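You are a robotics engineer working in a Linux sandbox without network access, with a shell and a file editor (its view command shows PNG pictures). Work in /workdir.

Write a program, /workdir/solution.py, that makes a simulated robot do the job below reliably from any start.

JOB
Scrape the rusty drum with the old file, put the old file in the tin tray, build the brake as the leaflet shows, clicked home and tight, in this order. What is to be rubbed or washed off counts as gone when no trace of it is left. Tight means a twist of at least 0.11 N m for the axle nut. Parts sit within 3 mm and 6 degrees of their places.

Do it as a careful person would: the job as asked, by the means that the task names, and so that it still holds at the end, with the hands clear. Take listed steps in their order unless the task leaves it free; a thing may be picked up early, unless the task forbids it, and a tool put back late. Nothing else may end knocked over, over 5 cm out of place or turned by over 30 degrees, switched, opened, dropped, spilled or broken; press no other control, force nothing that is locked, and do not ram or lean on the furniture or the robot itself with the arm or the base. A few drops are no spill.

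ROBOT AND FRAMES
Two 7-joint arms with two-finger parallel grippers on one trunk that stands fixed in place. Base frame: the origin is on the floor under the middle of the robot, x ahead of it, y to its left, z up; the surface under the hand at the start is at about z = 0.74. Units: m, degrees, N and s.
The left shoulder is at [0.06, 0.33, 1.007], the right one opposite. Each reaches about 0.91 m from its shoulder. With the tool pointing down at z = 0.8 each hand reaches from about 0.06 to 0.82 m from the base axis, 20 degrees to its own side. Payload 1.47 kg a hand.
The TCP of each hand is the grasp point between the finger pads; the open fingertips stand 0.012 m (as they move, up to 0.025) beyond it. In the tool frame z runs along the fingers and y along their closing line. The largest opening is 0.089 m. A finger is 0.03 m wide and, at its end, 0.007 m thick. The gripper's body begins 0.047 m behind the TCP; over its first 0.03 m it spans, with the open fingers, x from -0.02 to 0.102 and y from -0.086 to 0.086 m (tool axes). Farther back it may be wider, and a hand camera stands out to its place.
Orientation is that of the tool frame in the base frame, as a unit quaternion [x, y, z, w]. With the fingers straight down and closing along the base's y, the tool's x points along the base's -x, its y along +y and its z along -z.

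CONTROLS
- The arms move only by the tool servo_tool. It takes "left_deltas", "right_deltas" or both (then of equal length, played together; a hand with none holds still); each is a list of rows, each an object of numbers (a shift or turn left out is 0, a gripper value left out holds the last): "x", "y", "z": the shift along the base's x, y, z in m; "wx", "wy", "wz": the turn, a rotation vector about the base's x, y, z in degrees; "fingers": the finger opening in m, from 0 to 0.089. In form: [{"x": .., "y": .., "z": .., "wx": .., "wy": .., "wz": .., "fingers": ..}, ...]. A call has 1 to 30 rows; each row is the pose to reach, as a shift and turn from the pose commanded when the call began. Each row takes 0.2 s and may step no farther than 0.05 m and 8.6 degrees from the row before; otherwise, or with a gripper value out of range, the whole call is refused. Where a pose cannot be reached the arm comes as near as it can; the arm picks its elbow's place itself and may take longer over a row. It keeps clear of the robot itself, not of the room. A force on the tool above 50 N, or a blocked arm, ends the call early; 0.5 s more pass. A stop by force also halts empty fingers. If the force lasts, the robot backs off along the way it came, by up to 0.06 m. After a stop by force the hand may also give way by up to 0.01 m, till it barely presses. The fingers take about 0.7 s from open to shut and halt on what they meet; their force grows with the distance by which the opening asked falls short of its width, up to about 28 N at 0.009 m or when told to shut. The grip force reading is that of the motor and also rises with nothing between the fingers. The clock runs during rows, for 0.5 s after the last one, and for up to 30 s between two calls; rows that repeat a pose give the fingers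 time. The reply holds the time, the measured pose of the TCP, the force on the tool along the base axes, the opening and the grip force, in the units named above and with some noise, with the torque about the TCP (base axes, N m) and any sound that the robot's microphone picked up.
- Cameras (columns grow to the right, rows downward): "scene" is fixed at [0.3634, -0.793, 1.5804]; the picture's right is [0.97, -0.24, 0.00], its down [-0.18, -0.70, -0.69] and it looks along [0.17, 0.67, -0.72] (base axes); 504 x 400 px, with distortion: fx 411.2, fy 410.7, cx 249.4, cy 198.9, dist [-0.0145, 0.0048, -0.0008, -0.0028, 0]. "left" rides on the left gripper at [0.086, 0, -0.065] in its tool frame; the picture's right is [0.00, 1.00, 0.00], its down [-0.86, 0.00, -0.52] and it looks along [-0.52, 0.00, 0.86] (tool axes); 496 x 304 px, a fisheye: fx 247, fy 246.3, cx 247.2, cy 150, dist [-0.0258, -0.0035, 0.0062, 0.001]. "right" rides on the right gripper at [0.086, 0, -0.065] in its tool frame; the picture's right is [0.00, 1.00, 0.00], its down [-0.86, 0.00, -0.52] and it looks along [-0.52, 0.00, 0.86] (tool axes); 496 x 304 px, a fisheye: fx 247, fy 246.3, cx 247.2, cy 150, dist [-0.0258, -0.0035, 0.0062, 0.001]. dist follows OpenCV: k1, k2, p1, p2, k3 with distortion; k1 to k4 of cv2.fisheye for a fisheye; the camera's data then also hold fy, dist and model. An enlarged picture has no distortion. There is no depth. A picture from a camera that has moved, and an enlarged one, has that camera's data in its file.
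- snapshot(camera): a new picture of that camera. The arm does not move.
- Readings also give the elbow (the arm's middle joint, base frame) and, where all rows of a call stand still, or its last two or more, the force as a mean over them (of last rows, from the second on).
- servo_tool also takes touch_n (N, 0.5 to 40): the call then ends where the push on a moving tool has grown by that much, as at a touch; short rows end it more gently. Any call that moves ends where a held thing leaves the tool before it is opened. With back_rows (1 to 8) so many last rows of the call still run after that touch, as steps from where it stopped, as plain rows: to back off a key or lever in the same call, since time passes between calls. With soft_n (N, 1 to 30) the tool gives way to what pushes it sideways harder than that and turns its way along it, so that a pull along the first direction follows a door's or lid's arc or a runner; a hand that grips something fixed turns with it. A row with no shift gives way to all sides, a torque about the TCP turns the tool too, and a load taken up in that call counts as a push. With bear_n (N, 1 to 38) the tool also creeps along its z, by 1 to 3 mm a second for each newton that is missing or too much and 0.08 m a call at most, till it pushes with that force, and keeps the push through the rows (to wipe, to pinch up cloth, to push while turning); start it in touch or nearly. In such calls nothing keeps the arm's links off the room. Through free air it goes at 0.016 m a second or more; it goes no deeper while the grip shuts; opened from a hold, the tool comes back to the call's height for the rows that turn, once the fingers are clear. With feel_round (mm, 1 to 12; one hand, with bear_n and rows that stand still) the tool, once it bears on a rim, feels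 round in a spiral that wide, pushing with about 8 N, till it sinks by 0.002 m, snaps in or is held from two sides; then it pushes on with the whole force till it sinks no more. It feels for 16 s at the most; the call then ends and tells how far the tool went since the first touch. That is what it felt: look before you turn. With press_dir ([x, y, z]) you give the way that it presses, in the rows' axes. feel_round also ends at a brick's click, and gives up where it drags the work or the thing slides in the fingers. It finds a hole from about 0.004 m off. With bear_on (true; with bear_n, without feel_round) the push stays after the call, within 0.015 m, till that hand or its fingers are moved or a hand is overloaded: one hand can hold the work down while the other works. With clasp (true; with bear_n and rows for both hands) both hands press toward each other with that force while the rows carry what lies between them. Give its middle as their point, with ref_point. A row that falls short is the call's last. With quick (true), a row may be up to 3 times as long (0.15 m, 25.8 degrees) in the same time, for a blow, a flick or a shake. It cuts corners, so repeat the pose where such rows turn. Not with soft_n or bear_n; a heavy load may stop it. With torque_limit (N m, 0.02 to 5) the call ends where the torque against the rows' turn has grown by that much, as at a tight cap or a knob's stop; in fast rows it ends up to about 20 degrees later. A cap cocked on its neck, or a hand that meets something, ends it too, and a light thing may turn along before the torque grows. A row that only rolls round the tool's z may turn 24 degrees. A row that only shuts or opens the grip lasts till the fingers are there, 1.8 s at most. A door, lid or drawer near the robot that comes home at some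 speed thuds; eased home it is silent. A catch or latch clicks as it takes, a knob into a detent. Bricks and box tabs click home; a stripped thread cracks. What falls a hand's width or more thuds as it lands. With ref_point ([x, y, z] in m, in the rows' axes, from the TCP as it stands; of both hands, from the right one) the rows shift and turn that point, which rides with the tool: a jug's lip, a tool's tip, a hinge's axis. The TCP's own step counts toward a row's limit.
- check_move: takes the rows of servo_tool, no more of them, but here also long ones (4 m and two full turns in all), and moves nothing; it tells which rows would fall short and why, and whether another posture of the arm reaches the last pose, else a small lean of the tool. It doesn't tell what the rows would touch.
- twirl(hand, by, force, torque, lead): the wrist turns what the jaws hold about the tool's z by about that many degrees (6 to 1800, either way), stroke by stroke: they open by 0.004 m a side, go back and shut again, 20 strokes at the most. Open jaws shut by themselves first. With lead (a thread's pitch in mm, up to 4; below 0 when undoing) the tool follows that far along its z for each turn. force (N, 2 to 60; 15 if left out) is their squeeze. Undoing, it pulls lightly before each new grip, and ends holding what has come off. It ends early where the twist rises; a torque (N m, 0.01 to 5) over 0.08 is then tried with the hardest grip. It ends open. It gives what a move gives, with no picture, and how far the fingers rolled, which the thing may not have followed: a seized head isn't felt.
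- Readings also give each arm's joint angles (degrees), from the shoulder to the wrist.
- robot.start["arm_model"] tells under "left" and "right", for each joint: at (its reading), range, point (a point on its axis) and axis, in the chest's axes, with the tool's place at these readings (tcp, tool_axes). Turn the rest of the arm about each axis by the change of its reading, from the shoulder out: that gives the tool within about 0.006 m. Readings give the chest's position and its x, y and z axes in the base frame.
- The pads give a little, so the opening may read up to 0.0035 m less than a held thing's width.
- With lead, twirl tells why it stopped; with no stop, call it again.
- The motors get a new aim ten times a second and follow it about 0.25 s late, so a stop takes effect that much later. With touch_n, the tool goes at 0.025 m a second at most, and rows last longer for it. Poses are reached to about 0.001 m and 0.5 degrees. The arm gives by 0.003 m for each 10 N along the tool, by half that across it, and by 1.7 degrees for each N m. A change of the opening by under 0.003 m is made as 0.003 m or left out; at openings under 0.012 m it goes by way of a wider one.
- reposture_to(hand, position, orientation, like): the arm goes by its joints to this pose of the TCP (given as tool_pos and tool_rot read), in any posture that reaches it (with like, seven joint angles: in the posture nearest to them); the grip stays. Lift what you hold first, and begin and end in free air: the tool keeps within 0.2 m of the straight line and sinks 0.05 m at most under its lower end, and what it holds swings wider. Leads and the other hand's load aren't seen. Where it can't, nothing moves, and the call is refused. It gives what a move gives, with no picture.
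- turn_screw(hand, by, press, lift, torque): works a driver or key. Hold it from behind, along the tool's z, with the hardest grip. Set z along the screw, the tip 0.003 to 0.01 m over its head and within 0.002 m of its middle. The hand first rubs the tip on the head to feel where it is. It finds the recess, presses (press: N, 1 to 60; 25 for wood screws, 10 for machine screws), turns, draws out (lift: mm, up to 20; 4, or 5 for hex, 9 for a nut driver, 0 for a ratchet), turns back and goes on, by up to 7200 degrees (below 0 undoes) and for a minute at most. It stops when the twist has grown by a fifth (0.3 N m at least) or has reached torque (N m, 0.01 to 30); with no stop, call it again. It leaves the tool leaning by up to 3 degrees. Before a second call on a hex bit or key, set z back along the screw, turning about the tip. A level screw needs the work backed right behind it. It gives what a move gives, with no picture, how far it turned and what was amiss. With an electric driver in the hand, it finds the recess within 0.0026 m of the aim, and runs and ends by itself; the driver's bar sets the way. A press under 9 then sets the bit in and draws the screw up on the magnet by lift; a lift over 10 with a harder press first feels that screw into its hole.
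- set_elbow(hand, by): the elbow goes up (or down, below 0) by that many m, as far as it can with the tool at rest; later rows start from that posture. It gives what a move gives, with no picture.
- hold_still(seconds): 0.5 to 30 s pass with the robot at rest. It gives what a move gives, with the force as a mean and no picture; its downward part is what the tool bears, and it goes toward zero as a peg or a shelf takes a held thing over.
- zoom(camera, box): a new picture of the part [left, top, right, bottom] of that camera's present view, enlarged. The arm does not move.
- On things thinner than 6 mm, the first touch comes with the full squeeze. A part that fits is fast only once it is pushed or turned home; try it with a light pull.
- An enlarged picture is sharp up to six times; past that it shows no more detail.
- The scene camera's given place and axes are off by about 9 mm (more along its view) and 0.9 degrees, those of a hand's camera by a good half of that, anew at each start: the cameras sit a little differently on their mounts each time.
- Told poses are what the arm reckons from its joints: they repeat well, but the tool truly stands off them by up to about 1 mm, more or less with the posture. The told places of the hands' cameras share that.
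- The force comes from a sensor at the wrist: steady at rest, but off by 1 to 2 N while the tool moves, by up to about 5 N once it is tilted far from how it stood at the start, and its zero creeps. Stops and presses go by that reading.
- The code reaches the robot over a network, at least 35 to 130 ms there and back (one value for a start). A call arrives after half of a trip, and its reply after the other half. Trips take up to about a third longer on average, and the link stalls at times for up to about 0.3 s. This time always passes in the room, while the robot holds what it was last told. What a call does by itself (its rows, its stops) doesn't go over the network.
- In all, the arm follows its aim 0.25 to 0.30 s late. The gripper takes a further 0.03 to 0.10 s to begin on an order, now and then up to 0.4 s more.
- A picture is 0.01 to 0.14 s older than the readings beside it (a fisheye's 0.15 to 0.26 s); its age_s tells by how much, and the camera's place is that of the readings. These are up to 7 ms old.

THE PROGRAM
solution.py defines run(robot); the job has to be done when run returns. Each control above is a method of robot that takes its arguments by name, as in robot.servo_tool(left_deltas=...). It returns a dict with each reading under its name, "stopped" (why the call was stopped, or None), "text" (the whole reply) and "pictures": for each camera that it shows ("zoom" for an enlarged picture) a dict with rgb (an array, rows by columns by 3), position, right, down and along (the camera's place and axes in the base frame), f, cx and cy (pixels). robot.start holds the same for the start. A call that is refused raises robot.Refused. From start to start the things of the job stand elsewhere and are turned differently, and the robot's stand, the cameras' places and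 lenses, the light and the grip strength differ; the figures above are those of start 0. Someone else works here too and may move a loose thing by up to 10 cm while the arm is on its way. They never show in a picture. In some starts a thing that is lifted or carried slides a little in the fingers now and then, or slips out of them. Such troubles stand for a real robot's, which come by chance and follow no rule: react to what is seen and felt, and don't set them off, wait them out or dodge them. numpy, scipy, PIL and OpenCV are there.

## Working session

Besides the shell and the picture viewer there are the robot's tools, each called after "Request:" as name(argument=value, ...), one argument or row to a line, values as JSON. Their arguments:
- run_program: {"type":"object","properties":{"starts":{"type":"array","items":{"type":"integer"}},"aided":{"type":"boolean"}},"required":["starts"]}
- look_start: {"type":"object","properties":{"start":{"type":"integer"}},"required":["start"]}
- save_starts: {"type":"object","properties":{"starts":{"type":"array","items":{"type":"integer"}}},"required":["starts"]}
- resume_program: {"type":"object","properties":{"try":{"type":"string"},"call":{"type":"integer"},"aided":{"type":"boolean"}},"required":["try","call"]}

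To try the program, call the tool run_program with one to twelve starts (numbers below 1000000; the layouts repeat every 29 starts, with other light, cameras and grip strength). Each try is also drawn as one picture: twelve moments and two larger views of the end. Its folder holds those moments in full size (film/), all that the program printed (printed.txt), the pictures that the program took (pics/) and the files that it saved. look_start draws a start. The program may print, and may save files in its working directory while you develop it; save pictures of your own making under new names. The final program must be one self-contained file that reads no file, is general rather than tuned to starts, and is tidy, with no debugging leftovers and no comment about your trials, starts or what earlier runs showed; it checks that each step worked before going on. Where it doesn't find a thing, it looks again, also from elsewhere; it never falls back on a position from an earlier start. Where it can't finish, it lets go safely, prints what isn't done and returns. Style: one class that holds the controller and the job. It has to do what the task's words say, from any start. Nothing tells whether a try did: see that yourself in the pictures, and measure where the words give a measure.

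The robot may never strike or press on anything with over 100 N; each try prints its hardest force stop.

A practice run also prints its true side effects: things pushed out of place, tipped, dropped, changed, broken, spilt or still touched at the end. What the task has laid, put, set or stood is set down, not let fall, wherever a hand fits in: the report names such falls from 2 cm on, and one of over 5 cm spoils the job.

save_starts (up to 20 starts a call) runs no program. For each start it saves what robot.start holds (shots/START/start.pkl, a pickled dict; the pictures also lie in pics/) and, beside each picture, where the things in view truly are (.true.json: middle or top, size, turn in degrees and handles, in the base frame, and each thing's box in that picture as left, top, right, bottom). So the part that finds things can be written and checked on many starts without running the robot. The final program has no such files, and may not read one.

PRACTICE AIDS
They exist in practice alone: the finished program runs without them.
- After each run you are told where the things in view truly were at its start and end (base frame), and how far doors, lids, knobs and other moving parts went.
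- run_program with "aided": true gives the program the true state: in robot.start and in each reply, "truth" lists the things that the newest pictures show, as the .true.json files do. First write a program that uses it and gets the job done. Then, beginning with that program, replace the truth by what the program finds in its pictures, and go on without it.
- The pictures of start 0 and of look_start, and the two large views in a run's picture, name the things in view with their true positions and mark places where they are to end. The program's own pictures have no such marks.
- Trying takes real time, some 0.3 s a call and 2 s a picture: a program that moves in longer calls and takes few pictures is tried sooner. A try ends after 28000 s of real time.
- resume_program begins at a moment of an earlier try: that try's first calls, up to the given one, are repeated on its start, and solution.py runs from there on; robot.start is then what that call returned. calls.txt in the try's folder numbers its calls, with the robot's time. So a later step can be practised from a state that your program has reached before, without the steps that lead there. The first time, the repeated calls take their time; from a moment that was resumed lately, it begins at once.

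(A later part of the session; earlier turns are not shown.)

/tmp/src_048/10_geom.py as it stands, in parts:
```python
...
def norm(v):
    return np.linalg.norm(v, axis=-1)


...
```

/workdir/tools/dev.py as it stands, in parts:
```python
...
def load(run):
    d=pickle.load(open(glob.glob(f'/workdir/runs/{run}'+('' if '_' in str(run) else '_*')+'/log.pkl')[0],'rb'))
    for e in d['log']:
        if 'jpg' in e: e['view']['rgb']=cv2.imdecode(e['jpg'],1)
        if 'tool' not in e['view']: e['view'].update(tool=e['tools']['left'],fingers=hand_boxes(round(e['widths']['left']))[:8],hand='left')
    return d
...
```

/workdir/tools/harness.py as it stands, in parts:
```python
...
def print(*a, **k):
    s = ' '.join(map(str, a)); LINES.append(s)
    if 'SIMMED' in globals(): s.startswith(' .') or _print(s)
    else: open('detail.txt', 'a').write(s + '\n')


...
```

```bash
cd /workdir && sed -n 1,140p src/40_hand.py; grep -n "out of reach" runs/047_start73/detail.txt | cut -c1-300 | head
```

```text
# ---------------------------------------------------------------- hand and arm

MOUNT = frame((-0.5171, 0, 0.856), Y, (86.2, 0, -65.1))
WIDE = 89


def fingertip(opening):
    """How far the fingertips stand beyond the TCP."""
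    return np.sqrt(55 ** 2 - (opening / 2 - 9) ** 2) - 30


@cache
def hand_boxes(opening):
    """The hand as boxes (low and high corner, tool axes); all but the fingers have a margin."""
    half, tip = opening / 2, fingertip(opening)
    side = [(-15, half, tip - 12, 15, half + 7, tip),
            (-15, half, tip - 44, 15, half + 12.5, tip - 12),
            (-16, half, tip - 56, 16, half + 25, tip - 37),
            (-17, half, -95, 17, 52 + 0.8 * half, tip - 52)]
    middle = [(-22, -52, -80, 22, 52, -46.5), (0, -30, -90, 42, 30, -46.5), (-39, -54, -170, 39, 54, -68), (-62, -35, -150, 0, 35, -78),
              (68, -24, -102, 114, 24, -58), (0, -18, -150, 114, 18, -85), (-55, -55, -300, 55, 55, -150)]
    mirrored = [(x0, -y1, z0, x1, -y0, z1) for x0, y0, z0, x1, y1, z1 in side]
    return np.array(side + mirrored + middle, float).reshape(-1, 2, 3)


def corners_of(boxes):
    return boxes[:, grid((0, 1), (0, 1), (0, 1)).astype(int), np.arange(3)].reshape(-1, 3)


def box_distance(boxes, points, limit=30):
    """Least distance from points to boxes, along a box axis (below 0 inside), at most limit."""
    points = np.ascontiguousarray(points.T, np.float32)
    near = (points > boxes[:, 0].min(0)[:, None] - limit) & (points < boxes[:, 1].max(0)[:, None] + limit)
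    points = points[:, near[0] & near[1] & near[2]]
    middle, half = boxes.mean(1).T.astype(np.float32), (boxes[:, 1] - boxes[:, 0]).T.astype(np.float32) / 2
    out = np.abs(points[:, None] - middle[..., None]) - half[..., None]
    return float(out.max(0).min(initial=limit))


@cache
def hand_frame(opening):
    """Points on the edges of the hand's boxes."""
    return np.vstack([line(a, b, 3 + abs(a[2]) / 20)["edges"][0][:, :3] for box in hand_boxes(opening)
                      for a in corners_of(box[None]) for b in corners_of(box[None])
                      if (a != b).sum() == 1 and (b >= a).all()])


def hands_apart(one, one_opening, other, other_opening):
    """Free distance between two hands."""
    return min(box_distance(hand_boxes(one_opening), apply(inv(one) @ other, hand_frame(other_opening)), 12),
               box_distance(hand_boxes(other_opening), apply(inv(other) @ one, hand_frame(one_opening)), 12))


def drawn_back(tool, distance):
    return tool @ shift(-distance * Z)


def easiest_pair(ones, others, back, gap):
    """Of two lists of (cost, grip) on studs, the cheapest grips with which either hand can come and go."""
    pairs = sorted(((a + b, one, other) for a, one in ones for b, other in others), key=lambda pair: pair[0])
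    return next(((cost, one, other) for cost, one, other in pairs
                 if all(hands_apart(drawn_back(one, a), 24, drawn_back(other, b), 24) > gap
                        for a, b in ((0, 0), (0, back), (back, 0)))), (np.inf, None, None))


def make_arm(model, chest):
    axes, points = unit(model["axis"]) @ chest[:3, :3].T, apply(chest, 1000 * np.array(model["point"]))
    twists = np.zeros((7, 4, 4))
    twists[:, :3, :3] = np.cross(axes[:, None], -np.eye(3))
    twists[:, :3, 3] = np.cross(points, axes)
    tool = chest @ frame(model["tool_axes"][2], model["tool_axes"][0], 1000 * np.array(model["tcp"]))
    return dict(at=np.array(model["at"]), range=np.array(model["range"]), axes=axes, points=points,
                twists=twists, squares=twists @ twists, tool=tool, shoulder=points[1])


def forward(arm, joints):
    """The tool's pose and each joint's axis and place at these joint angles."""
    t = np.radians(joints - arm["at"])[:, None, None]
    links = np.eye(4) + np.sin(t) * arm["twists"] + (1 - np.cos(t)) * arm["squares"]
    for i in range(1, 7):
        links[i] = links[i - 1] @ links[i]
    axes = np.einsum("ijk,ik->ij", links[:, :3, :3], arm["axes"])
    points = np.einsum("ijk,ik->ij", links[:, :3, :3], arm["points"]) + links[:, :3, 3]
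    return links[6] @ arm["tool"], axes, points


def wrist_turn(arm, tools):
    """How far the camera's side is turned from pointing away from the shoulder."""
    x, z = tools[..., :3, 0], tools[..., :3, 2]
    level = x + x[..., 2:] / np.maximum(1 - z[..., 2:], 1e-6) * (z - Z)
    return wrap(heading(level) - heading(tools[..., :3, 3] - 247 * z - arm["shoulder"]))


def strain(arm, tools):
    """A quick measure of how awkward poses are for the arm; infinite out of its reach."""
    z = tools[..., :3, 2]
    wrist = tools[..., :3, 3] - 247 * z - arm["shoulder"]
    stretch = norm(wrist - 76 * unit(wrist - z * (wrist * z).sum(-1, keepdims=True)))
    lean = angle(z, -Z)
    cost = (lean / 40) ** 2 + (np.maximum(stretch - 605, 0) / 30) ** 2 + (np.maximum(280 - stretch, 0) / 60) ** 2
    cost += (wrist_turn(arm, tools) / 170) ** 4
    crossed = (wrist[..., 0] < 100) & (wrist[..., 1] * np.sign(arm["shoulder"][1]) < -390)
    return np.where((stretch < 644) & (stretch > 170) & (lean < 100) & ~crossed, cost, np.inf)


def posture(arm, tool, margin=10):
    """Joint angles with the elbow up that reach the pose, well within their ranges, or None."""
    if not np.isfinite(strain(arm, tool)):
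        return None
    facing = heading(tool[:3, 3] - 247 * tool[:3, 2] - arm["shoulder"])
    joints = np.array([np.sign(arm["axes"][0, 2]) * facing, 15, 0, 85, 0, 70,
                       np.sign(arm["axes"][6, 2]) * wrist_turn(arm, tool)])
    for i in range(28):
        now, axes, points = forward(arm, joints)
        miss = np.r_[(tool[:3, 3] - now[:3, 3]) / 300, cv2.Rodrigues(tool[:3, :3] @ now[:3, :3].T)[0][:, 0]]
        if i > 12 and norm(miss) < 1e-3:
            joints[6] = wrap(joints[6])
            inside = (joints > arm["range"][:, 0] + margin) & (joints < arm["range"][:, 1] - margin)
            return joints if inside.all() else None
        slopes = np.vstack([np.cross(axes, now[:3, 3] - points).T / 300, axes.T])
        back = slopes.T @ np.linalg.inv(slopes @ slopes.T + 5e-4 * np.eye(6))
        relax = -0.5 * np.radians(joints) * [0, 0, 1, 0, 1, 0, 0] * (i < 10)
        step = np.degrees(back @ (miss - slopes @ relax) + relax)
        joints = joints + step * min(1, 25 / (np.abs(step).max() + 1e-9))
    return None


def halts(arm, begin, end):
    """Joint angles at which to halt between two postures, the last being the end.

    The robot only goes evenly by its joints as long as that keeps the tool near the straight line.
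    """
    way = np.array([forward(arm, joints)[0][:3, 3] for joints in np.linspace(begin, end, 9)])
    chord = np.linspace(way[0], way[-1], 9)
    if norm(way - chord).max() < 130 and way[:, 2].min() > chord[:, 2].min() - 30:
        return [end]
    return halts(arm, begin, (begin + end) / 2) + halts(arm, (begin + end) / 2, end)

370:   #505 servo: right hand out of reach, approached as far as the arm can: row 6 (row 6: the arm would meet the other arm; short by 0.018 m and 0.0 degrees) | the right wrist leant on something, up to 11 N
374:   #510 servo: right hand out of reach, approached as far as the arm can: row 1 (row 1: the arm would meet the other arm; short by 0.034 m and 0.0 degrees)
376:   #511 servo: right hand out of reach, approached as far as the arm can: row 1 (row 1: the arm would meet the other arm; short by 0.025 m and 0.0 degrees)
```

```bash
cd /workdir && sed -n 360,380p runs/047_start73/detail.txt | cut -c1-260; grep -l "leant" runs/04*/detail.txt; grep -h "leant" runs/04*/detail.txt | cut -c1-250; cat tools/harness.py | head -80
```

```text
 .#496 t958 servo r [294.3 245.2 771. ] F [-1.6 -0.6  1.7] M [-5 -3 -4] w62.9 g0 n2 {'touch_n': 4}
 .#497 t959 servo r [295.  245.2 770.5] F [-0.3 -0.4  0.6] M [-1 -1  4] w53.9 g28 n1 
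#497 t959 picked cylinder lean 16 right [294.6 244.4 770.1] F [-0.3 -0.4  0.6] w 53.9
 .#498 t961 servo r [294.7 245.2 800.2] F [-0.1  0.3 -0.9] M [-2 -1  3] w53.9 g28 n2 {'touch_n': 10}
 .#499 t962 servo r [294.7 245.7 881. ] F [-0.4  0.3 -0.9] M [-1 -5  3] w53.9 g27 n3 
   #500 REFUSED reposture_to: it found no way there; nothing moved
 .#501 t964 servo r [294.5 245.5 919.1] F [-0.2  0.5 -1.1] M [-5 -1  3] w53.9 g28 n2 
   #502 REFUSED reposture_to: it found no way there; nothing moved
 .#503 t965 servo r [294.6 245.3 954.6] F [-0.2  0.2 -1. ] M [ 0 -3  3] w53.9 g27 n2 
 .#504 t968 repos r [276.  145.6 955.7] F [-0.3  0.6 -1.8] M [-9 -4  2] w53.9 g27 n0 
   #505 servo: right hand out of reach, approached as far as the arm can: row 6 (row 6: the arm would meet the other arm; short by 0.018 m and 0.0 degrees) | the right wrist leant on something, up to 11 N
 .#505 t971 servo r [276.4 145.4 809.4] F [-0.4  0.6 -1.9] M [-9 -5  4] w53.9 g28 n7 
   [94] held cylinder [-0.3  0.   0.1] [0.  0.4 0.1] q 0.79
   [95] held cylinder [-0.3  0.1  0.1] [-0.   0.3  0. ] q 0.78
   #510 servo: right hand out of reach, approached as far as the arm can: row 1 (row 1: the arm would meet the other arm; short by 0.034 m and 0.0 degrees)
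 .#510 t974 servo r [276.3 145.7 809.5] F [-0.4  0.5 -1.7] M [-7 -4  3] w53.9 g27 n2 
   #511 servo: right hand out of reach, approached as far as the arm can: row 1 (row 1: the arm would meet the other arm; short by 0.025 m and 0.0 degrees)
 .#511 t975 servo r [276.3 145.7 809.5] F [-0.3  0.6 -1.8] M [-8 -3  2] w53.9 g27 n3 {'touch_n': 2}
 .#512 t976 servo r [276.3 145.7 809.6] F [-0.3  0.6 -0.6] M [-10  -4   2] w63.2 g0 n1 
 .#513 t978 servo r [275.8 145.8 854.7] F [-0.5  0.7 -0.5] M [-9 -5  3] w63.2 g0 n3 
 .#514 t980 repos r [ 470.  -165.7 1001.5] F [-0.1  0.5 -0.4] M [-8  1  4] w63.2 g0 n0 
runs/047_start73/detail.txt
   #505 servo: right hand out of reach, approached as far as the arm can: row 6 (row 6: the arm would meet the other arm; short by 0.018 m and 0.0 degrees) | the right wrist leant on something, up to 11 N


# ================= DEV HARNESS (not part of the final program) =================
import pickle, traceback, time
np.set_printoptions(precision=1, suppress=True, linewidth=190)
ARM0 = {'left': {'at': [86.88, -32.02, -47.3, 107.95, -23.08, 94.51, -137.68], 'range': [[-175.0, 175.0], [-116.0, 118.0], [-175.0, 175.0], [-3.0, 181.0], [-175.0, 175.0], [-95.0, 178.0], [-175.0, 175.0]], 'point': [[0.06, 0.33, 0.0], [0.06, 0.33, 0.0], [0.0516, 0.4851, 0.2484], [0.0917, 0.4571, 0.2673], [0.3602, 0.2534, 0.3661], [0.3602, 0.2534, 0.3661], [0.4166, 0.2022, 0.2692]], 'axis': [[0.0, 0.0, -1.0], [0.9985, 0.0543, 0.0], [0.0288, -0.5294, -0.8479], [0.6432, 0.6591, -0.3897], [-0.7368, 0.6713, -0.0808], [0.6734, 0.7392, 0.0011], [-0.0024, 0.0007, 1.0]], 'tcp': [0.417, 0.2021, 0.1194], 'tool_axes': [[-1.0, 0.0003, -0.0024], [0.0003, 1.0, -0.0007], [0.0024, -0.0007, -1.0]]}, 'right': {'at': [56.77, -24.31, -19.02, 109.67, -7.73, 93.42, -141.1], 'range': [[-175.0, 175.0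], [-116.0, 118.0], [-175.0, 175.0], [-3.0, 181.0], [-175.0, 175.0], [-95.0, 178.0], [-175.0, 175.0]], 'point': [[0.06, -0.33, 0.0], [0.06, -0.33, 0.0], [-0.0061, -0.4309, 0.267], [0.033, -0.4024, 0.2874], [0.3021, -0.1989, 0.3846], [0.3021, -0.1989, 0.3846], [0.3613, -0.1512, 0.2876]], 'axis': [[0.0, 0.0, 1.0], [-0.8364, 0.548, 0.0], [-0.2257, -0.3444, 0.9113], [-0.6281, 0.7665, 0.1342], [0.7772, 0.6264, 0.0598], [-0.6275, 0.7786, -0.0001], [0.0001, 0.0, -1.0]], 'tcp': [0.3614, -0.1512, 0.1378], 'tool_axes': [[-1.0, 0.0005, -0.0001], [0.0005, 1.0, 0.0], [0.0001, 0.0, -1.0]]}}
LOG = []; TRUTH = {}; LINES = []; _print = print
def print(*a, **k):
    s = ' '.join(map(str, a)); LINES.append(s)
    if 'SIMMED' in globals(): s.startswith(' .') or _print(s)
    else: open('detail.txt', 'a').write(s + '\n')


class Proxy:
    def __init__(s, robot):
        s.r = robot; s.Refused = robot.Refused; s.start = dict(robot.start); s.n = 0; s.truth = robot.start.get('truth')
        s.start.setdefault('arm_model', ARM0)
        if 'left' not in s.start.get('pictures', {}):
            lens = dict(f=247.0, fy=246.3, cx=247.2, cy=150.0, rgb=np.zeros((304, 496, 3), np.uint8), dist=[-0.0258, -0.0035, 0.0062, 0.001], model='fisheye')
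            s.start['pictures'] = dict(left=lens, right=lens)
        if 'left_tool_pos' not in s.start:
            s.start.update({k: v for k, v in robot.hold_still(seconds=0.5).items() if k != 'pictures'})

    def __getattr__(s, name):
        def call(**kw):
            s.n += 1
            try: r = getattr(s.r, name)(**kw)
            except s.Refused as e:
                print('   #%d REFUSED %s: %s' % (s.n, name, e), flush=True); raise
            s.truth = r.get('truth') or s.truth
            for t in r.get('truth') or []: TRUTH[t['name'], tuple(t.get('centre', t.get('top')))] = t
            if name not in ('zoom', 'snapshot', 'check_move'):
                t = [l[:150].split('; the commanded')[0] for l in r['text'].split('\n') if l and not l.startswith(('left_', 'right_', 'chest', 'time', 'left joints', 'right joints', 'truth'))]
                t = [l for l in t if 'changed by as much as was asked' not in l and not l.startswith('stops so far') and 'mean' not in l[:40]]
                if t: print('   #%d %s:' % (s.n, name[:5]), ' | '.join(t) if name != 'twirl' else ' | '.join(l for l in r['text'].split('\n') if l and not l.startswith(('left_', 'right_', 'chest', 'time'))), flush=True)
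                hs = [h for h in ('left', 'right') if h + '_deltas' in kw or kw.get('hand') == h]
                if hs: print(' .#%d t%.0f %s' % (s.n, r['time'], name[:5]), *[x for h in hs for x in (h[0], 1000 * np.array(r[h + '_tool_pos']), 'F', np.array(r[h + '_contact_force']), 'M', (100 * np.array(r[h + '_wrist_torque'])).round().astype(int), 'w%.1f g%.0f' % (1000 * r[h + '_grip_width'], r[h + '_gripper_force']), 'n%d' % len(kw.get(h + '_deltas', [])))], {k: v for k, v in kw.items() if k.endswith('_n') or k == 'feel_round'} or '')
            return r
        return call


def keep(j, view, tag, **more):
    LOG.append(dict(view={k: view[k] for k in ('pose', 'f', 'c', 'hand', 'tool', 'fingers')}, jpg=cv2.imencode('.jpg', view['rgb'], [cv2.IMWRITE_JPEG_QUALITY, 96])[1], tag=tag, n=j.robot.n, tools={h: j.tool(h) for h in j.arm}, widths={h: j.width(h) for h in j.arm}, **more)); return view


def say(j, h, tag, goal=None):
    t = j.tool(h)
    print('#%d t%.0f %s %s' % (j.robot.n, j.state['time'], tag, h), *([t[:3, 3]] if goal is None else ('off', (t - goal)[:3, 3], twist(goal, t))), 'F', j.force(h), 'w %.1f' % j.width(h), flush=True)


def tap(name, after):
    old = getattr(BrakeJob, name)
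    def new(j, *a, **k):
        first = len(LOG); r = old(j, *a, **k); after(j, r, first, *a, **k); return r
    setattr(BrakeJob, name, new)


def mark(first, kind, pose, tag):
    for e in LOG[first:]: e['over'] = [(kind, pose)]; e['tag'] = tag + ' ' + kind


def _glance(j, r, first, hand, th, *a, **k):
    mark(first, th['kind'], r[0], 'held' if th is j.load[hand] else 'glance'); R = j.tool(hand)[:3, :3] if th is j.load[hand] else np.eye(3)
    print('   [%d] %s' % (first, LOG[-1]['tag']), (apply(r[0], j.shapes[th['kind']]['middle']) - j.ball(th)[0]) @ R, twist(th['pose'], r[0]) @ R, 'q', r[1] and round(r[1], 2), flush=True)


def _examine(j, r, first, th, *a, **k):
    mark(first, th['kind'], th['pose'], 'exam')
    if not r or VERBOSE: print('   [%d] examine' % first, th['kind'], r, j.ball(th)[0], 'tilt %.0f' % angle(th['pose'][:3, 2], Z), flush=True)


VERBOSE = False; DEEP = False; CHECK = {}; WATCH = []
tap('picture', lambda j, r, first, *a, **k: keep(j, r, 'view')); tap('glance', _glance); tap('examine', _examine)
tap('survey', lambda j, r, first: print('#%d t%.0f surveyed' % (j.robot.n, j.state['time']), flush=True))
tap('tug', lambda j, r, first, th: print('   tugged', th['kind'], r))
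tap('take', lambda j, r, first, h, th, i, tool, *a: say(j, h, 'picked %s lean %.0f' % (th['kind'], angle(tool[:3, 2], -Z))))
tap('drag', lambda j, r, first, th, sh: print('   dragged', r, th['kind'], j.ball(th)[0]))
tap('set_down', lambda j, r, first, h, *a, **k: say(j, h, 'set down'))
tap('examine_big', lambda j, r, first, kind, *a: (mark(first, kind, r['pose'], 'big'), print('   [%d]' % first, kind, apply(inv(j.plate), r['pose'][:3, 3]), 'yaw %.1f' % heading(r['pose'][:3, 0]))))
tap('grab', lambda j, r, first, h, *a: say(j, h, 'grabbed', j.aim[h]))
```

```bash
cd /workdir && cat > /tmp/w.py <<'E'
import pickle,glob,numpy as np
S={'left':np.array([60,-330,1007.]),'right':np.array([60,330,1007.])}
out=[]
for f in sorted(glob.glob('runs/04[4-7]_start*/log.pkl')):
    L=pickle.load(open(f,'rb'))
    L=L if isinstance(L,list) else (L.get('log') if isinstance(L,dict) else L[0])
    for e in L:
        for h,t in e['tools'].items():
            w=t[:3,3]-247*t[:3,2]
            d=np.linalg.norm((w-S[h])[:2])
            if d<260: out.append((round(d),f[5:16],h,e['tag'],np.round(w).astype(int).tolist()))
out.sort()
seen=set()
for o in out:
    k=(o[1],o[2],o[0]//8)
    if k not in seen: print(o); seen.add(k)
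E
python3 /tmp/w.py | head -50
```

```text
(142, '047_start73', 'right', 'held cylinder', [202, 319, 968])
(167, '046_start35', 'right', 'held retainer', [225, 303, 916])
(175, '047_start64', 'right', 'glance spring', [232, 298, 1046])
(177, '046_start35', 'right', 'held retainer', [232, 288, 935])
(178, '047_start62', 'right', 'glance spring', [237, 342, 1037])
(185, '047_start64', 'right', 'held cylinder', [234, 265, 916])
(189, '046_start43', 'right', 'held cylinder', [247, 307, 920])
(193, '045_start12', 'right', 'glance nut', [253, 338, 1033])
(205, '046_start45', 'right', 'held cylinder', [162, 152, 915])
(208, '045_start12', 'right', 'glance retainer', [267, 307, 1032])
(214, '045_start0/', 'right', 'glance cylinder', [262, 257, 1016])
(217, '044_start0/', 'right', 'glance cylinder', [264, 258, 1015])
(222, '047_start73', 'left', 'glance drum', [217, -172, 1014])
(227, '047_start62', 'right', 'glance coil', [245, 199, 1034])
(233, '047_start76', 'left', 'glance drum', [263, -216, 1015])
(234, '047_start73', 'left', 'glance drum', [252, -196, 980])
(236, '047_start68', 'left', 'glance drum', [267, -216, 975])
(238, '047_start62', 'left', 'glance drum', [234, -169, 1013])
(251, '047_start68', 'right', 'glance nut', [310, 302, 1035])
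(251, '047_start73', 'left', 'view', [241, -157, 1254])
(253, '046_start34', 'left', 'glance drum', [289, -221, 973])
(255, '047_start62', 'left', 'glance drum', [275, -193, 982])
(256, '045_start19', 'left', 'glance drum', [289, -215, 937])
(256, '045_start2/', 'left', 'glance drum', [264, -176, 974])
(257, '047_start76', 'left', 'glance drum', [301, -240, 980])
```

```bash
cd /workdir && cat src/62_scrape.py src/66_drum.py
```

```text
    # ------------------------------------------------------------ scraping

    def take_file(self):
        """Gets the file into the right hand, in line with the fingers; the left hand offers it by the blade."""
        (file,), grasps = self.all("file"), self.grasps("file")
        by_handle = [(0, spin @ file_grip()) for spin in grasps["spins"]]
        by_blade = [(cost, grip) for cost, grip in zip(grasps["cost"], grasps["tool"])
                    if grip[0, 3] > 20 and abs(grip[0, 2]) < 0.1]
        if self.load["right"] is not file:
            for hand, takes in ("left", by_handle), ("right", by_blade):
                gives = self.ranked("file", self.options(hand, "file", file["pose"], self.obstacles(file), True), 200)
                _, give, take, pose = self.passing("file", hand, gives, takes)
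                if pose is not None:
                    break
            else:
                raise Trouble("there is no way to take the file")
            self.take(hand, file, *give[1:])
            self.lift(hand)
            if hand == "left":
                self.hand_over(hand, take[1], pose)
        if norm(apply(file["held"], FILE_END) - apply(inv(file_grip()), FILE_END)) > 30 or abs(file["held"][0, 1]) < 0.9:
            for hand, takes in ("right", by_blade), ("left", by_handle):
                _, _, take, pose = self.passing("file", hand, [(0, inv(file["held"]))], takes)
                if pose is None:
                    raise Trouble("there is no way to grip the file anew")
                self.hand_over(hand, take[1], pose)
        return file

    def scrape_sector(self, drum, azimuth, count):
        """Rubs the file's end to and fro over one sector of the drum's floor.

        The file stands upright and moves along the fingers' closing line, so that it cannot swing in them.
        """
        hand, file, floor = "right", self.take_file(), apply(drum["pose"], 41.5 * Z)
        across = compass(heading(floor - self.arm[hand]["shoulder"]) - 90)

        def holding(yaw, lean, side=0, radius=57, height=0):
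            upright = turn(lean * across) @ downward(azimuth + side + yaw)
            upright = upright @ turn(np.degrees(np.arcsin(file["held"][0, 0])) * -Y)
            return placed(upright, floor + radius * compass(azimuth + side) + height * Z) @ shift(-apply(file["held"], FILE_END))

        ways = grid((0, 180), np.arange(0, 13, 1.5))
        paths = [[holding(*way, height=60), *(holding(*way, side, 77) for side in (-42, 0, 42))] for way in ways]
        way = ways[self.choose("reach into the drum", hand, paths, ways[:, 1], hand_boxes(24), self.obstacles(file), 20)]
        self.travel(hand, holding(*way, height=72))
        self.check_load(hand)
        pose, borne = self.glance(hand, drum, (1, 1, 0.1, 0.01, 0.01, 0.1))
        if borne is not None and borne < 0.45:
            raise Surprise("the drum is not where it was")
        drum["pose"], floor = pose, apply(pose, 41.5 * Z)
        self.align(hand, holding(*way, height=50))
        free = self.force(hand)
        self.move(hand, holding(*way, height=-14), touch_n=2)
        self.press(hand, 12)
        eye, end = self.mount[hand][:3, 3], apply(file["held"], FILE_END)
        sunk = (floor - apply(self.tool(hand), end))[2]
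        if abs(sunk) > 14:
            self.rise(hand, 70)
            raise Surprise("the file does not reach the drum's floor")
        file["held"] = shift(-sunk * (end - eye) / (end - eye)[2]) @ file["held"]
        track = [holding(*way, *point) for point in strokes(38.5 + 0.55 * way[1], 76.5, count)]
        for first in range(0, len(track), 28):
            sunk = (apply(self.aim[hand] @ file["held"], FILE_END) - floor)[2]
            if sunk < -12:
                break
            ahead = [lifted(pose, sunk) for pose in track[first:first + 28]]
            self.follow({hand: between(self.aim[hand], ahead[0]) + ahead[1:]}, bear_n=12, press_dir=[0, 0, -1])
            self.check_hold(hand)
        self.unload(hand, free)
        self.rise(hand, 15)
        self.move(hand, holding(*way, height=72))

    def rusty_sectors(self, drum):
        """The sectors of the drum's floor that still show rust."""
        views = self.screened(self.views(apply(drum["pose"], 41.5 * Z), 95, 3, 22, "right"), drum)
        azimuths = rust_left(self.shapes["drum"], drum["pose"], views)
        return [sector for sector in SECTORS if (np.abs(wrap(azimuths - sector)) < 1 + 180 / len(SECTORS)).any()]

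    def scrape_drum(self):
        drum = self.examine_big("drum", 115, 0) if self.load["right"] else self.stand_drum()
        for _ in range(4):
            while self.rusty:
                self.scrape_sector(drum, self.rusty[0], 20)
                self.rusty.pop(0)
            self.rusty = self.rusty_sectors(drum)
            if not self.rusty:
                return
        print("There may be a trace of rust left.")

    def lay_file(self, tray):
        """Stands the file's end in the tray and lowers the handle; the file swings in the fingers till it lies."""
        hand, file, ways = "right", self.take_file(), grid((0, 180), (38, 46, 54))

        def laying(yaw, slant, slope):
            lying = tray["pose"] @ turn(yaw * Z) @ shift(14 * Z) @ turn(-90 * X)
            handle = apply(lying @ turn(slope * Z, FILE_END), file_grip()[:3, 3])
            return placed(lying @ file_grip(slant), handle)

        for _ in range(3):
            self.examine_big("tray", 170, 6)
            paths = [[laying(*way, 5.5), lifted(laying(*way, way[1]), 30)] for way in ways]
            yaw, slant = ways[self.choose("reach the tray", hand, paths, ways[:, 1] / 8, hand_boxes(34), self.obstacles(file))]
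            self.travel(hand, lifted(laying(yaw, slant, slant), 45))
            if (self.glance(hand, tray, (1, 1, 0.1, 0.01, 0.01, 1))[1] or 0) > 0.45:
                break
        self.check_load(hand)
        slid = apply(inv(file["held"]), np.zeros(3))[0] - file_grip()[0, 3]
        path = [tray["pose"] @ turn(yaw * Z) @ shift(slid, 0, 0) @ inv(tray["pose"] @ turn(yaw * Z)) @ laying(yaw, slant, slope)
                for slope in spaced(2, slant, 4)[::-1]]
        self.move(hand, lifted(path[0], 25))
        for _ in range(4):
            if ahead := [pose for pose in path if pose[2, 3] < self.tool(hand)[2, 3] - 7]:
                self.follow({hand: between(self.aim[hand], ahead[0]) + ahead[1:]}, touch_n=9)
        if (self.tool(hand) - path[-1])[2, 3] > 14:
            self.rise(hand, 150)
            raise Surprise("the file does not go into the tray")
        self.let_go(hand, 10)
        self.rise(hand, 60)
        file["pose"] = tray["pose"] @ turn(yaw * Z) @ shift(16 * Z)
        self.find_again(file, 12)
        self.examine_big("tray", 170, 6)

    def stow_file(self):
        """Puts the file in the tray, unless it lies there already."""
        (file,), (tray,) = self.all("file"), self.all("tray")

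        def stowed():
            ends = apply(inv(tray["pose"]) @ file["pose"], [FILE_END, -FILE_END])
            return self.load["right"] is None and (np.abs(ends) < (148, 43, 26)).all()

        if not stowed():
            self.lay_file(tray)
        if not stowed():
            raise Surprise("the file does not lie in the tray")
        file["fixed"] = tray["fixed"] = True

    # ------------------------------------------------------------ moving the drum
    # It is too heavy for one hand, so it is dragged and tipped over on the table, and only carried with both.

    def clearance(self, drum, centres):
        """How far the drum's rim stays from everything else when it stands at each of these centres."""
        points = self.obstacles(drum)
        return KDTree(points[points[:, 2] < self.table + 80, :2]).query(np.array(centres)[..., :2])[0] - 97.5

    def hold_on(self, hand, drum, grip):
        """The tool's pose for this grip, after a look at the drum; standing on edge, it may have rolled."""
        if abs(drum["pose"][2, 2]) > 0.5:
            pose, borne = self.glance(hand, drum, (1.5, 1.5, 0.5, 0.5, 0.5, 1))
            if borne is not None and borne < 0.35:
                raise Surprise("the drum is not where it was")
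        else:
            skin = self.skin(drum)
            axes = frame(Z, drum["pose"][:3, 2], skin[skin[:, 2].argmin()])
            pose, borne = self.glance(hand, drum, (4, 6, 0.6, 4, 1, 2), axes, 3, (8, 0, 0))
        return placed(drum["pose"] @ grip, apply(pose if (borne or 0) > 0.42 else drum["pose"], grip[:3, 3]))

    def grab(self, hand, drum, grip, width, back=45):
        """Takes hold of the drum with this grip, on a part of it that is this thick, without pushing it."""
        self.fingers(hand, opened(width, 14))
        for farther in (0, 8, -8):
            self.travel(hand, drawn_back(drum["pose"] @ grip, back + farther))
            tool = self.hold_on(hand, drum, grip)
            self.align(hand, drawn_back(tool, back - 10))
            free = self.force(hand)
            with suppress(Surprise):
                self.reach(hand, tool)
                self.fingers(hand, 0)
                if abs(self.width(hand) - width) < 3.5:
                    self.unload(hand, free)
                    return
                self.release(hand, width)
        raise Surprise("the drum is not held")

    def release(self, hand, width, back=55):
        self.fingers(hand, opened(width, 14))
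        self.follow({hand: between(self.aim[hand], drawn_back(self.aim[hand], back), 15)})

    def drag_drum(self, goal, slack):
        """Draws the drum by its hub to the goal, a pose on the table, and turns a stud toward the goal's x, within the slack."""
        hand = "right"
        for tries_left in range(5, -1, -1):
            drum = self.examine_big("drum", 115, 0)
            pose, level = drum["pose"], 35.5 if drum["pose"][2, 2] < 0 else 47.5
            way, spin = (goal - pose)[:3, 3] * [1, 1, 0], wrap(heading(goal[:3, 0]) - heading(pose[:3, 0]), 90)
            if norm(way) < 5 and abs(spin) < slack or not tries_left:
                return drum
            bends = [np.zeros(3)] if norm(way) > 2 * abs(spin) else list(max(25, abs(spin)) * compass(np.arange(0, 360, 30)))
            bend = max(bends, key=lambda bend: self.clearance(drum, pose[:3, 3] + way / 2 + bend))
            count = int(max(norm(way) + 2 * norm(bend), 3 * abs(spin)) / 6) + 4
            moves = np.array([shift((way + 3 * unit(way)) * k + bend * np.sin(np.pi * k)) @ turn(spin * k * Z, pose[:3, 3])
                              for k in np.linspace(0, 1, count)])
            angles = grid(heading(pose[:3, 0]) + np.arange(0, 360, 15), (0, 10, 20))
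            tools = [placed(downward(yaw, pitch), np.r_[pose[:2, 3], 0]) @ shift(0, 0, 12 - fingertip(52)) for yaw, pitch in angles]
            tools = [lifted(tool, self.table + level - apply(tool, corners_of(hand_boxes(52)[:1]))[:, 2].min()) for tool in tools]
            fair = [self.room(tool, hand_boxes(66), self.obstacles(), 2) > 1 for tool in tools]
            paths = [[drawn_back(tool, 45), *(moves[[0, count // 2, -1]] @ tool)] for tool in tools]
            tool = tools[self.choose("drag the drum", hand, paths, np.where(fair, angles[:, 1] / 5, np.inf), hand_boxes(66),
                                     self.obstacles(drum))]
            self.grab(hand, drum, inv(pose) @ tool, 52)
            tool, free = self.aim[hand], self.force(hand)
            self.follow({hand: [lifted(tool, 2.5), *(lifted(move @ tool, 5) for move in moves), *[moves[-1] @ tool] * 2]})
            self.unload(hand, free)
            self.release(hand, 52)
            drum["pose"] = moves[-1] @ pose

    def tipping(self, drum, foot, gaps=(5, 3, 1.5)):
        """The grips on rim, side stud and top stud by which the drum is tipped over from this pose on the table."""
        poses, points = foot @ roll_over(), self.obstacles(drum)
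        rims = [inv(OPEN_UP) @ placed(downward(90, pitch), (-93.5, 0, 60 + pitch / 4)) for pitch in (0, 10, 20)]
        rim = rims[self.choose("tip the drum", "right", [poses[:85:21] @ grip for grip in rims], np.arange(3.0),
                               hand_boxes(22), points)]
        out = Y * np.sign(apply(inv(poses[84]), self.arm["left"]["shoulder"])[1])
        outward = heading(apply(poses[84], STUD * out) - self.arm["left"]["shoulder"])
        sides = [stud_grip(out, unit(compass(outward + yaw) - slope * Z) @ poses[84, :3, :3], side)
                 for yaw, slope, side in grid((-10, 0, 10, 20, 30), (0.25, 0.35, 0.5, 0.7), (-1, 1))]
        paths = [[drawn_back(poses[84] @ grip, back) for back in (0, 55)] for grip in sides]
        near = np.vstack([points, apply(poses[84], self.shapes["drum"]["skin"])])
        sides = [(cost, sides[i]) for cost, i in self.easiest("left", paths, 0, hand_boxes(24), near)]
        tops = [stud_grip(-X, (turn(-yaw * Z) @ turn(-slope * Y))[:3, :3] @ -Z, -1)
                for yaw, slope in grid(np.arange(-24, 25, 6), (48, 42, 36))]
        paths = [[drawn_back(poses[84] @ grip, 45), *(poses[84::24] @ grip), drawn_back(poses[180] @ grip, 20)] for grip in tops]
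        tops = [(cost, tops[i]) for cost, i in self.easiest("right", paths, 0, hand_boxes(24), points, 10)]
        for gap in gaps:
            _, side, top = easiest_pair(sides, tops, 55, gap)
            if side is not None:
                return poses, rim, side, top
        raise Trouble("there is no way to lower the drum")

    def stand_drum(self):
        """Draws the drum to where it is near enough to be scraped and has room to be tipped over."""
        (drum,) = self.all("drum")
        feet = [self.on_bench(x, -240) @ turn(yaw * Z) for x, yaw in grid(np.arange(-20, 101, 10), (-90, -82, -98))]
        gaps = [self.clearance(drum, apply(foot, grid(spaced(0, 170, 20), [0], [0]))).min() for foot in feet]
        for i in np.argsort(np.arange(len(feet)) / 10 - np.minimum(gaps, 22)):
            with suppress(Trouble):
                self.tipping(drum, shift(6, -4, 0) @ feet[i], [5])
                break
        else:
            raise Trouble("there is no room to turn the drum over")
        return self.drag_drum(feet[i], 3)

    def turn_drum(self):
        """Turns the drum studs up: the right hand tips it on edge, the left one steadies it, the right one lowers it."""
        if self.all("drum")[0]["pose"][2, 2] > 0:
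            return
        drum = self.stand_drum()
        spin = wrap(heading(drum["pose"][:3, 0]) + 90, 90) - 90
        poses, rim, side, top = self.tipping(drum, shift(drum["pose"][:2, 3], self.table) @ turn(spin * Z))
        drum["pose"] = poses[0]
        self.grab("right", drum, rim, 7.3)
        poses = self.aim["right"] @ inv(poses[0] @ rim) @ poses
        path = [lifted(poses[tilt] @ rim, -np.interp(tilt, (20, 50), (0.5, 2.5))) for tilt in (*range(2, 40, 2), *range(42, 85, 3))]
        self.follow({"right": path})
        drum["pose"] = poses[84]
        try:
            self.grab("left", drum, side, 9.4, 55)
            self.release("right", 7.3)
            self.grab("right", drum, top, 9.4)
        except Trouble:
            if self.width("right") > 12:
                self.grab("right", drum, rim, 7.3)
                self.release("left", 9.4, 90)
            self.follow({"right": between(self.aim["right"], path[-1], 5) + path[::-1]})
            self.release("right", 7.3)
            drum["pose"] = poses[0]
            raise
        self.release("left", 9.4, 90)
        off = shift((self.aim["right"] - poses[84] @ top)[:2, 3], 0)
        self.follow({"right": [off @ pose @ top for pose in poses[87::3]] + [lifted(off @ poses[180] @ top, -2)] * 2})
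        self.release("right", 9.4)
        drum["pose"] = off @ poses[180]
        self.park("left")
        self.examine_big("drum", 115, 0)

    def carrying(self, drum, start, goal):
        """Grips on opposite studs by which both hands can carry the drum from start to goal, and their cost."""
        poses, options = np.array([start, lifted(start, 175), lifted(goal, 112), goal]), {}
        points = np.vstack([self.obstacles(drum), apply(start, self.shapes["drum"]["skin"])])
        for hand, out in ("left", Y), ("right", -Y):
            grips = np.array([stud_grip(out, turn(yaw * Z)[:3, :3] @ unit(-out * slope - Z), 1)
                              for yaw, slope in grid(np.arange(-60, 61, 15), (0.5, 0.75, 1, 1.3))])
            paths = np.array([[drawn_back(start @ grip, 45), *(poses @ grip), drawn_back(goal @ grip, 45)] for grip in grips])
            lever = norm((drawn_back(paths, 110)[..., :3, 3] - self.arm[hand]["shoulder"])[..., :2]).max(1)
            options[hand] = [(cost, grips[i]) for cost, i in self.easiest(
                hand, paths, (np.maximum(lever - 650, 0) / 40) ** 2, hand_boxes(24), points)]
        cost, *grips = easiest_pair(options["left"], options["right"], 45, 5)
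        return cost, dict(zip(options, grips))

    def carry(self, drum, goal, step=6, **options):
        """Takes the drum, which both hands hold, straight to the goal, slowly enough for a stretched arm to keep up."""
        way, grips = between(drum["pose"], goal, step), {hand: inv(drum["pose"]) @ aim for hand, aim in self.aim.items()}
        self.follow({hand: [pose @ grip for pose in way] for hand, grip in grips.items()}, **options)
        drum["pose"] = placed(goal, np.mean([apply(self.aim[hand], inv(grip)[:3, 3]) for hand, grip in grips.items()], 0))

    def check_carried(self, drum):
        """Looks with both cameras how the drum truly hangs."""
        seen = [self.glance(hand, drum, (3, 3, 4, 2, 2, 2), span=8) for hand in self.arm]
        steps = [np.r_[(pose - drum["pose"])[:3, 3], twist(drum["pose"], pose)] for pose, borne in seen if (borne or 0) > 0.45]
        if steps:
            step = np.mean(steps, 0)
            drum["pose"] = shift(step[:3]) @ turn(step[3:], drum["pose"][:3, 3]) @ drum["pose"]

    def lower_drum(self, drum, goal):
        """Lowers the carried drum over the spindle, and feels about wherever it comes to rest early."""
        for height in (98, 98, 50):
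            self.carry(drum, lifted(goal, height))
            self.check_carried(drum)
        self.carry(drum, lifted(goal, 40))
        offsets, lowest = [], np.inf
        while True:
            for push in (8, 12):
                self.carry(drum, placed(goal, np.r_[drum["pose"][:2, 3], goal[2, 3] - 4]), 4, touch_n=push)
                short = (drum["pose"] - goal)[2, 3]
                if not 4 < short < 12:
                    break
            if short < lowest - 2:
                centre, lowest = drum["pose"][:3, 3].copy(), short
                offsets = [radius * compass(way) for radius, way in grid((1.2, 2.4), (0, 180, 90, 270, 45, 225, 135, 315))]
            if short < 7 or not offsets:
                return short < 7
            self.carry(drum, placed(goal, centre + offsets.pop(0) + 3 * Z))

    def lift_drum(self, drum, start, goal):
        """Carries the drum onto the spindle, or back if it does not go on; tells which."""
        self.carry(drum, lifted(start, 15), 3)
        self.carry(drum, lifted(start, 175))
        self.carry(drum, lifted(goal, 112))
        if self.lower_drum(drum, goal):
            return True
        for pose in lifted(goal, 112), lifted(start, 175), lifted(start, 20):
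            self.carry(drum, pose)
        self.carry(drum, lifted(start, -10), 4, touch_n=8)
        return False

    def mount_drum(self, place):
        """Brings the drum next to the plate, lifts it by two studs and sets it on."""
        self.turn_drum()
        (drum,), goal = self.all("drum"), self.plate @ place
        spots = [self.on_bench(*radius * compass(way)[:2]) for radius, way in grid((212, 225), np.arange(-130, -69, 10))]
        spots = [spot for spot in spots if self.clearance(drum, np.linspace(spot[:3, 3], drum["pose"][:3, 3], 12)).min()
                 > min(8, self.clearance(drum, drum["pose"][:3, 3]) - 1) and self.clearance(drum, spot[:3, 3]) > 8]
        least, spot = min(((self.carrying(drum, spot, goal)[0], spot) for spot in spots), key=lambda option: option[0],
                          default=(np.inf, None))
        for slack in (20, 6):
            if np.isfinite(least):
                drum = self.drag_drum(spot, slack)
            yaw = heading(drum["pose"][:3, 0])
            start = drum["pose"] = drum["pose"] @ turn((wrap(yaw, 90) - yaw) * Z)
            goal = placed(start, goal[:3, 3])
            cost, grips = self.carrying(drum, start, goal)
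            if cost < least + 1.5:
                break
        if not np.isfinite(cost):
            raise Trouble("there is no way to lift the drum")
        self.park("left")
        for hand in ("right", "left"):
            self.grab(hand, drum, grips[hand], 9.4)
        free = {hand: self.force(hand) for hand in grips}
        try:
            seated = self.lift_drum(drum, start, goal)
        except Surprise:
            for hand in grips:
                if self.width(hand) > 5:
                    self.move(hand, placed(self.tool(hand), np.r_[self.tool(hand)[:2, 3], self.table + 70]), touch_n=12)
            raise
        self.carry(drum, lifted(drum["pose"], -3), 1)
        for hand in grips:
            self.unload(hand, free[hand])
        for hand in grips:
            self.release(hand, 9.4)
        drum["pose"] = goal if seated else start
        if not seated:
            raise Surprise("the drum does not go on")
        drum["fixed"] = True
```

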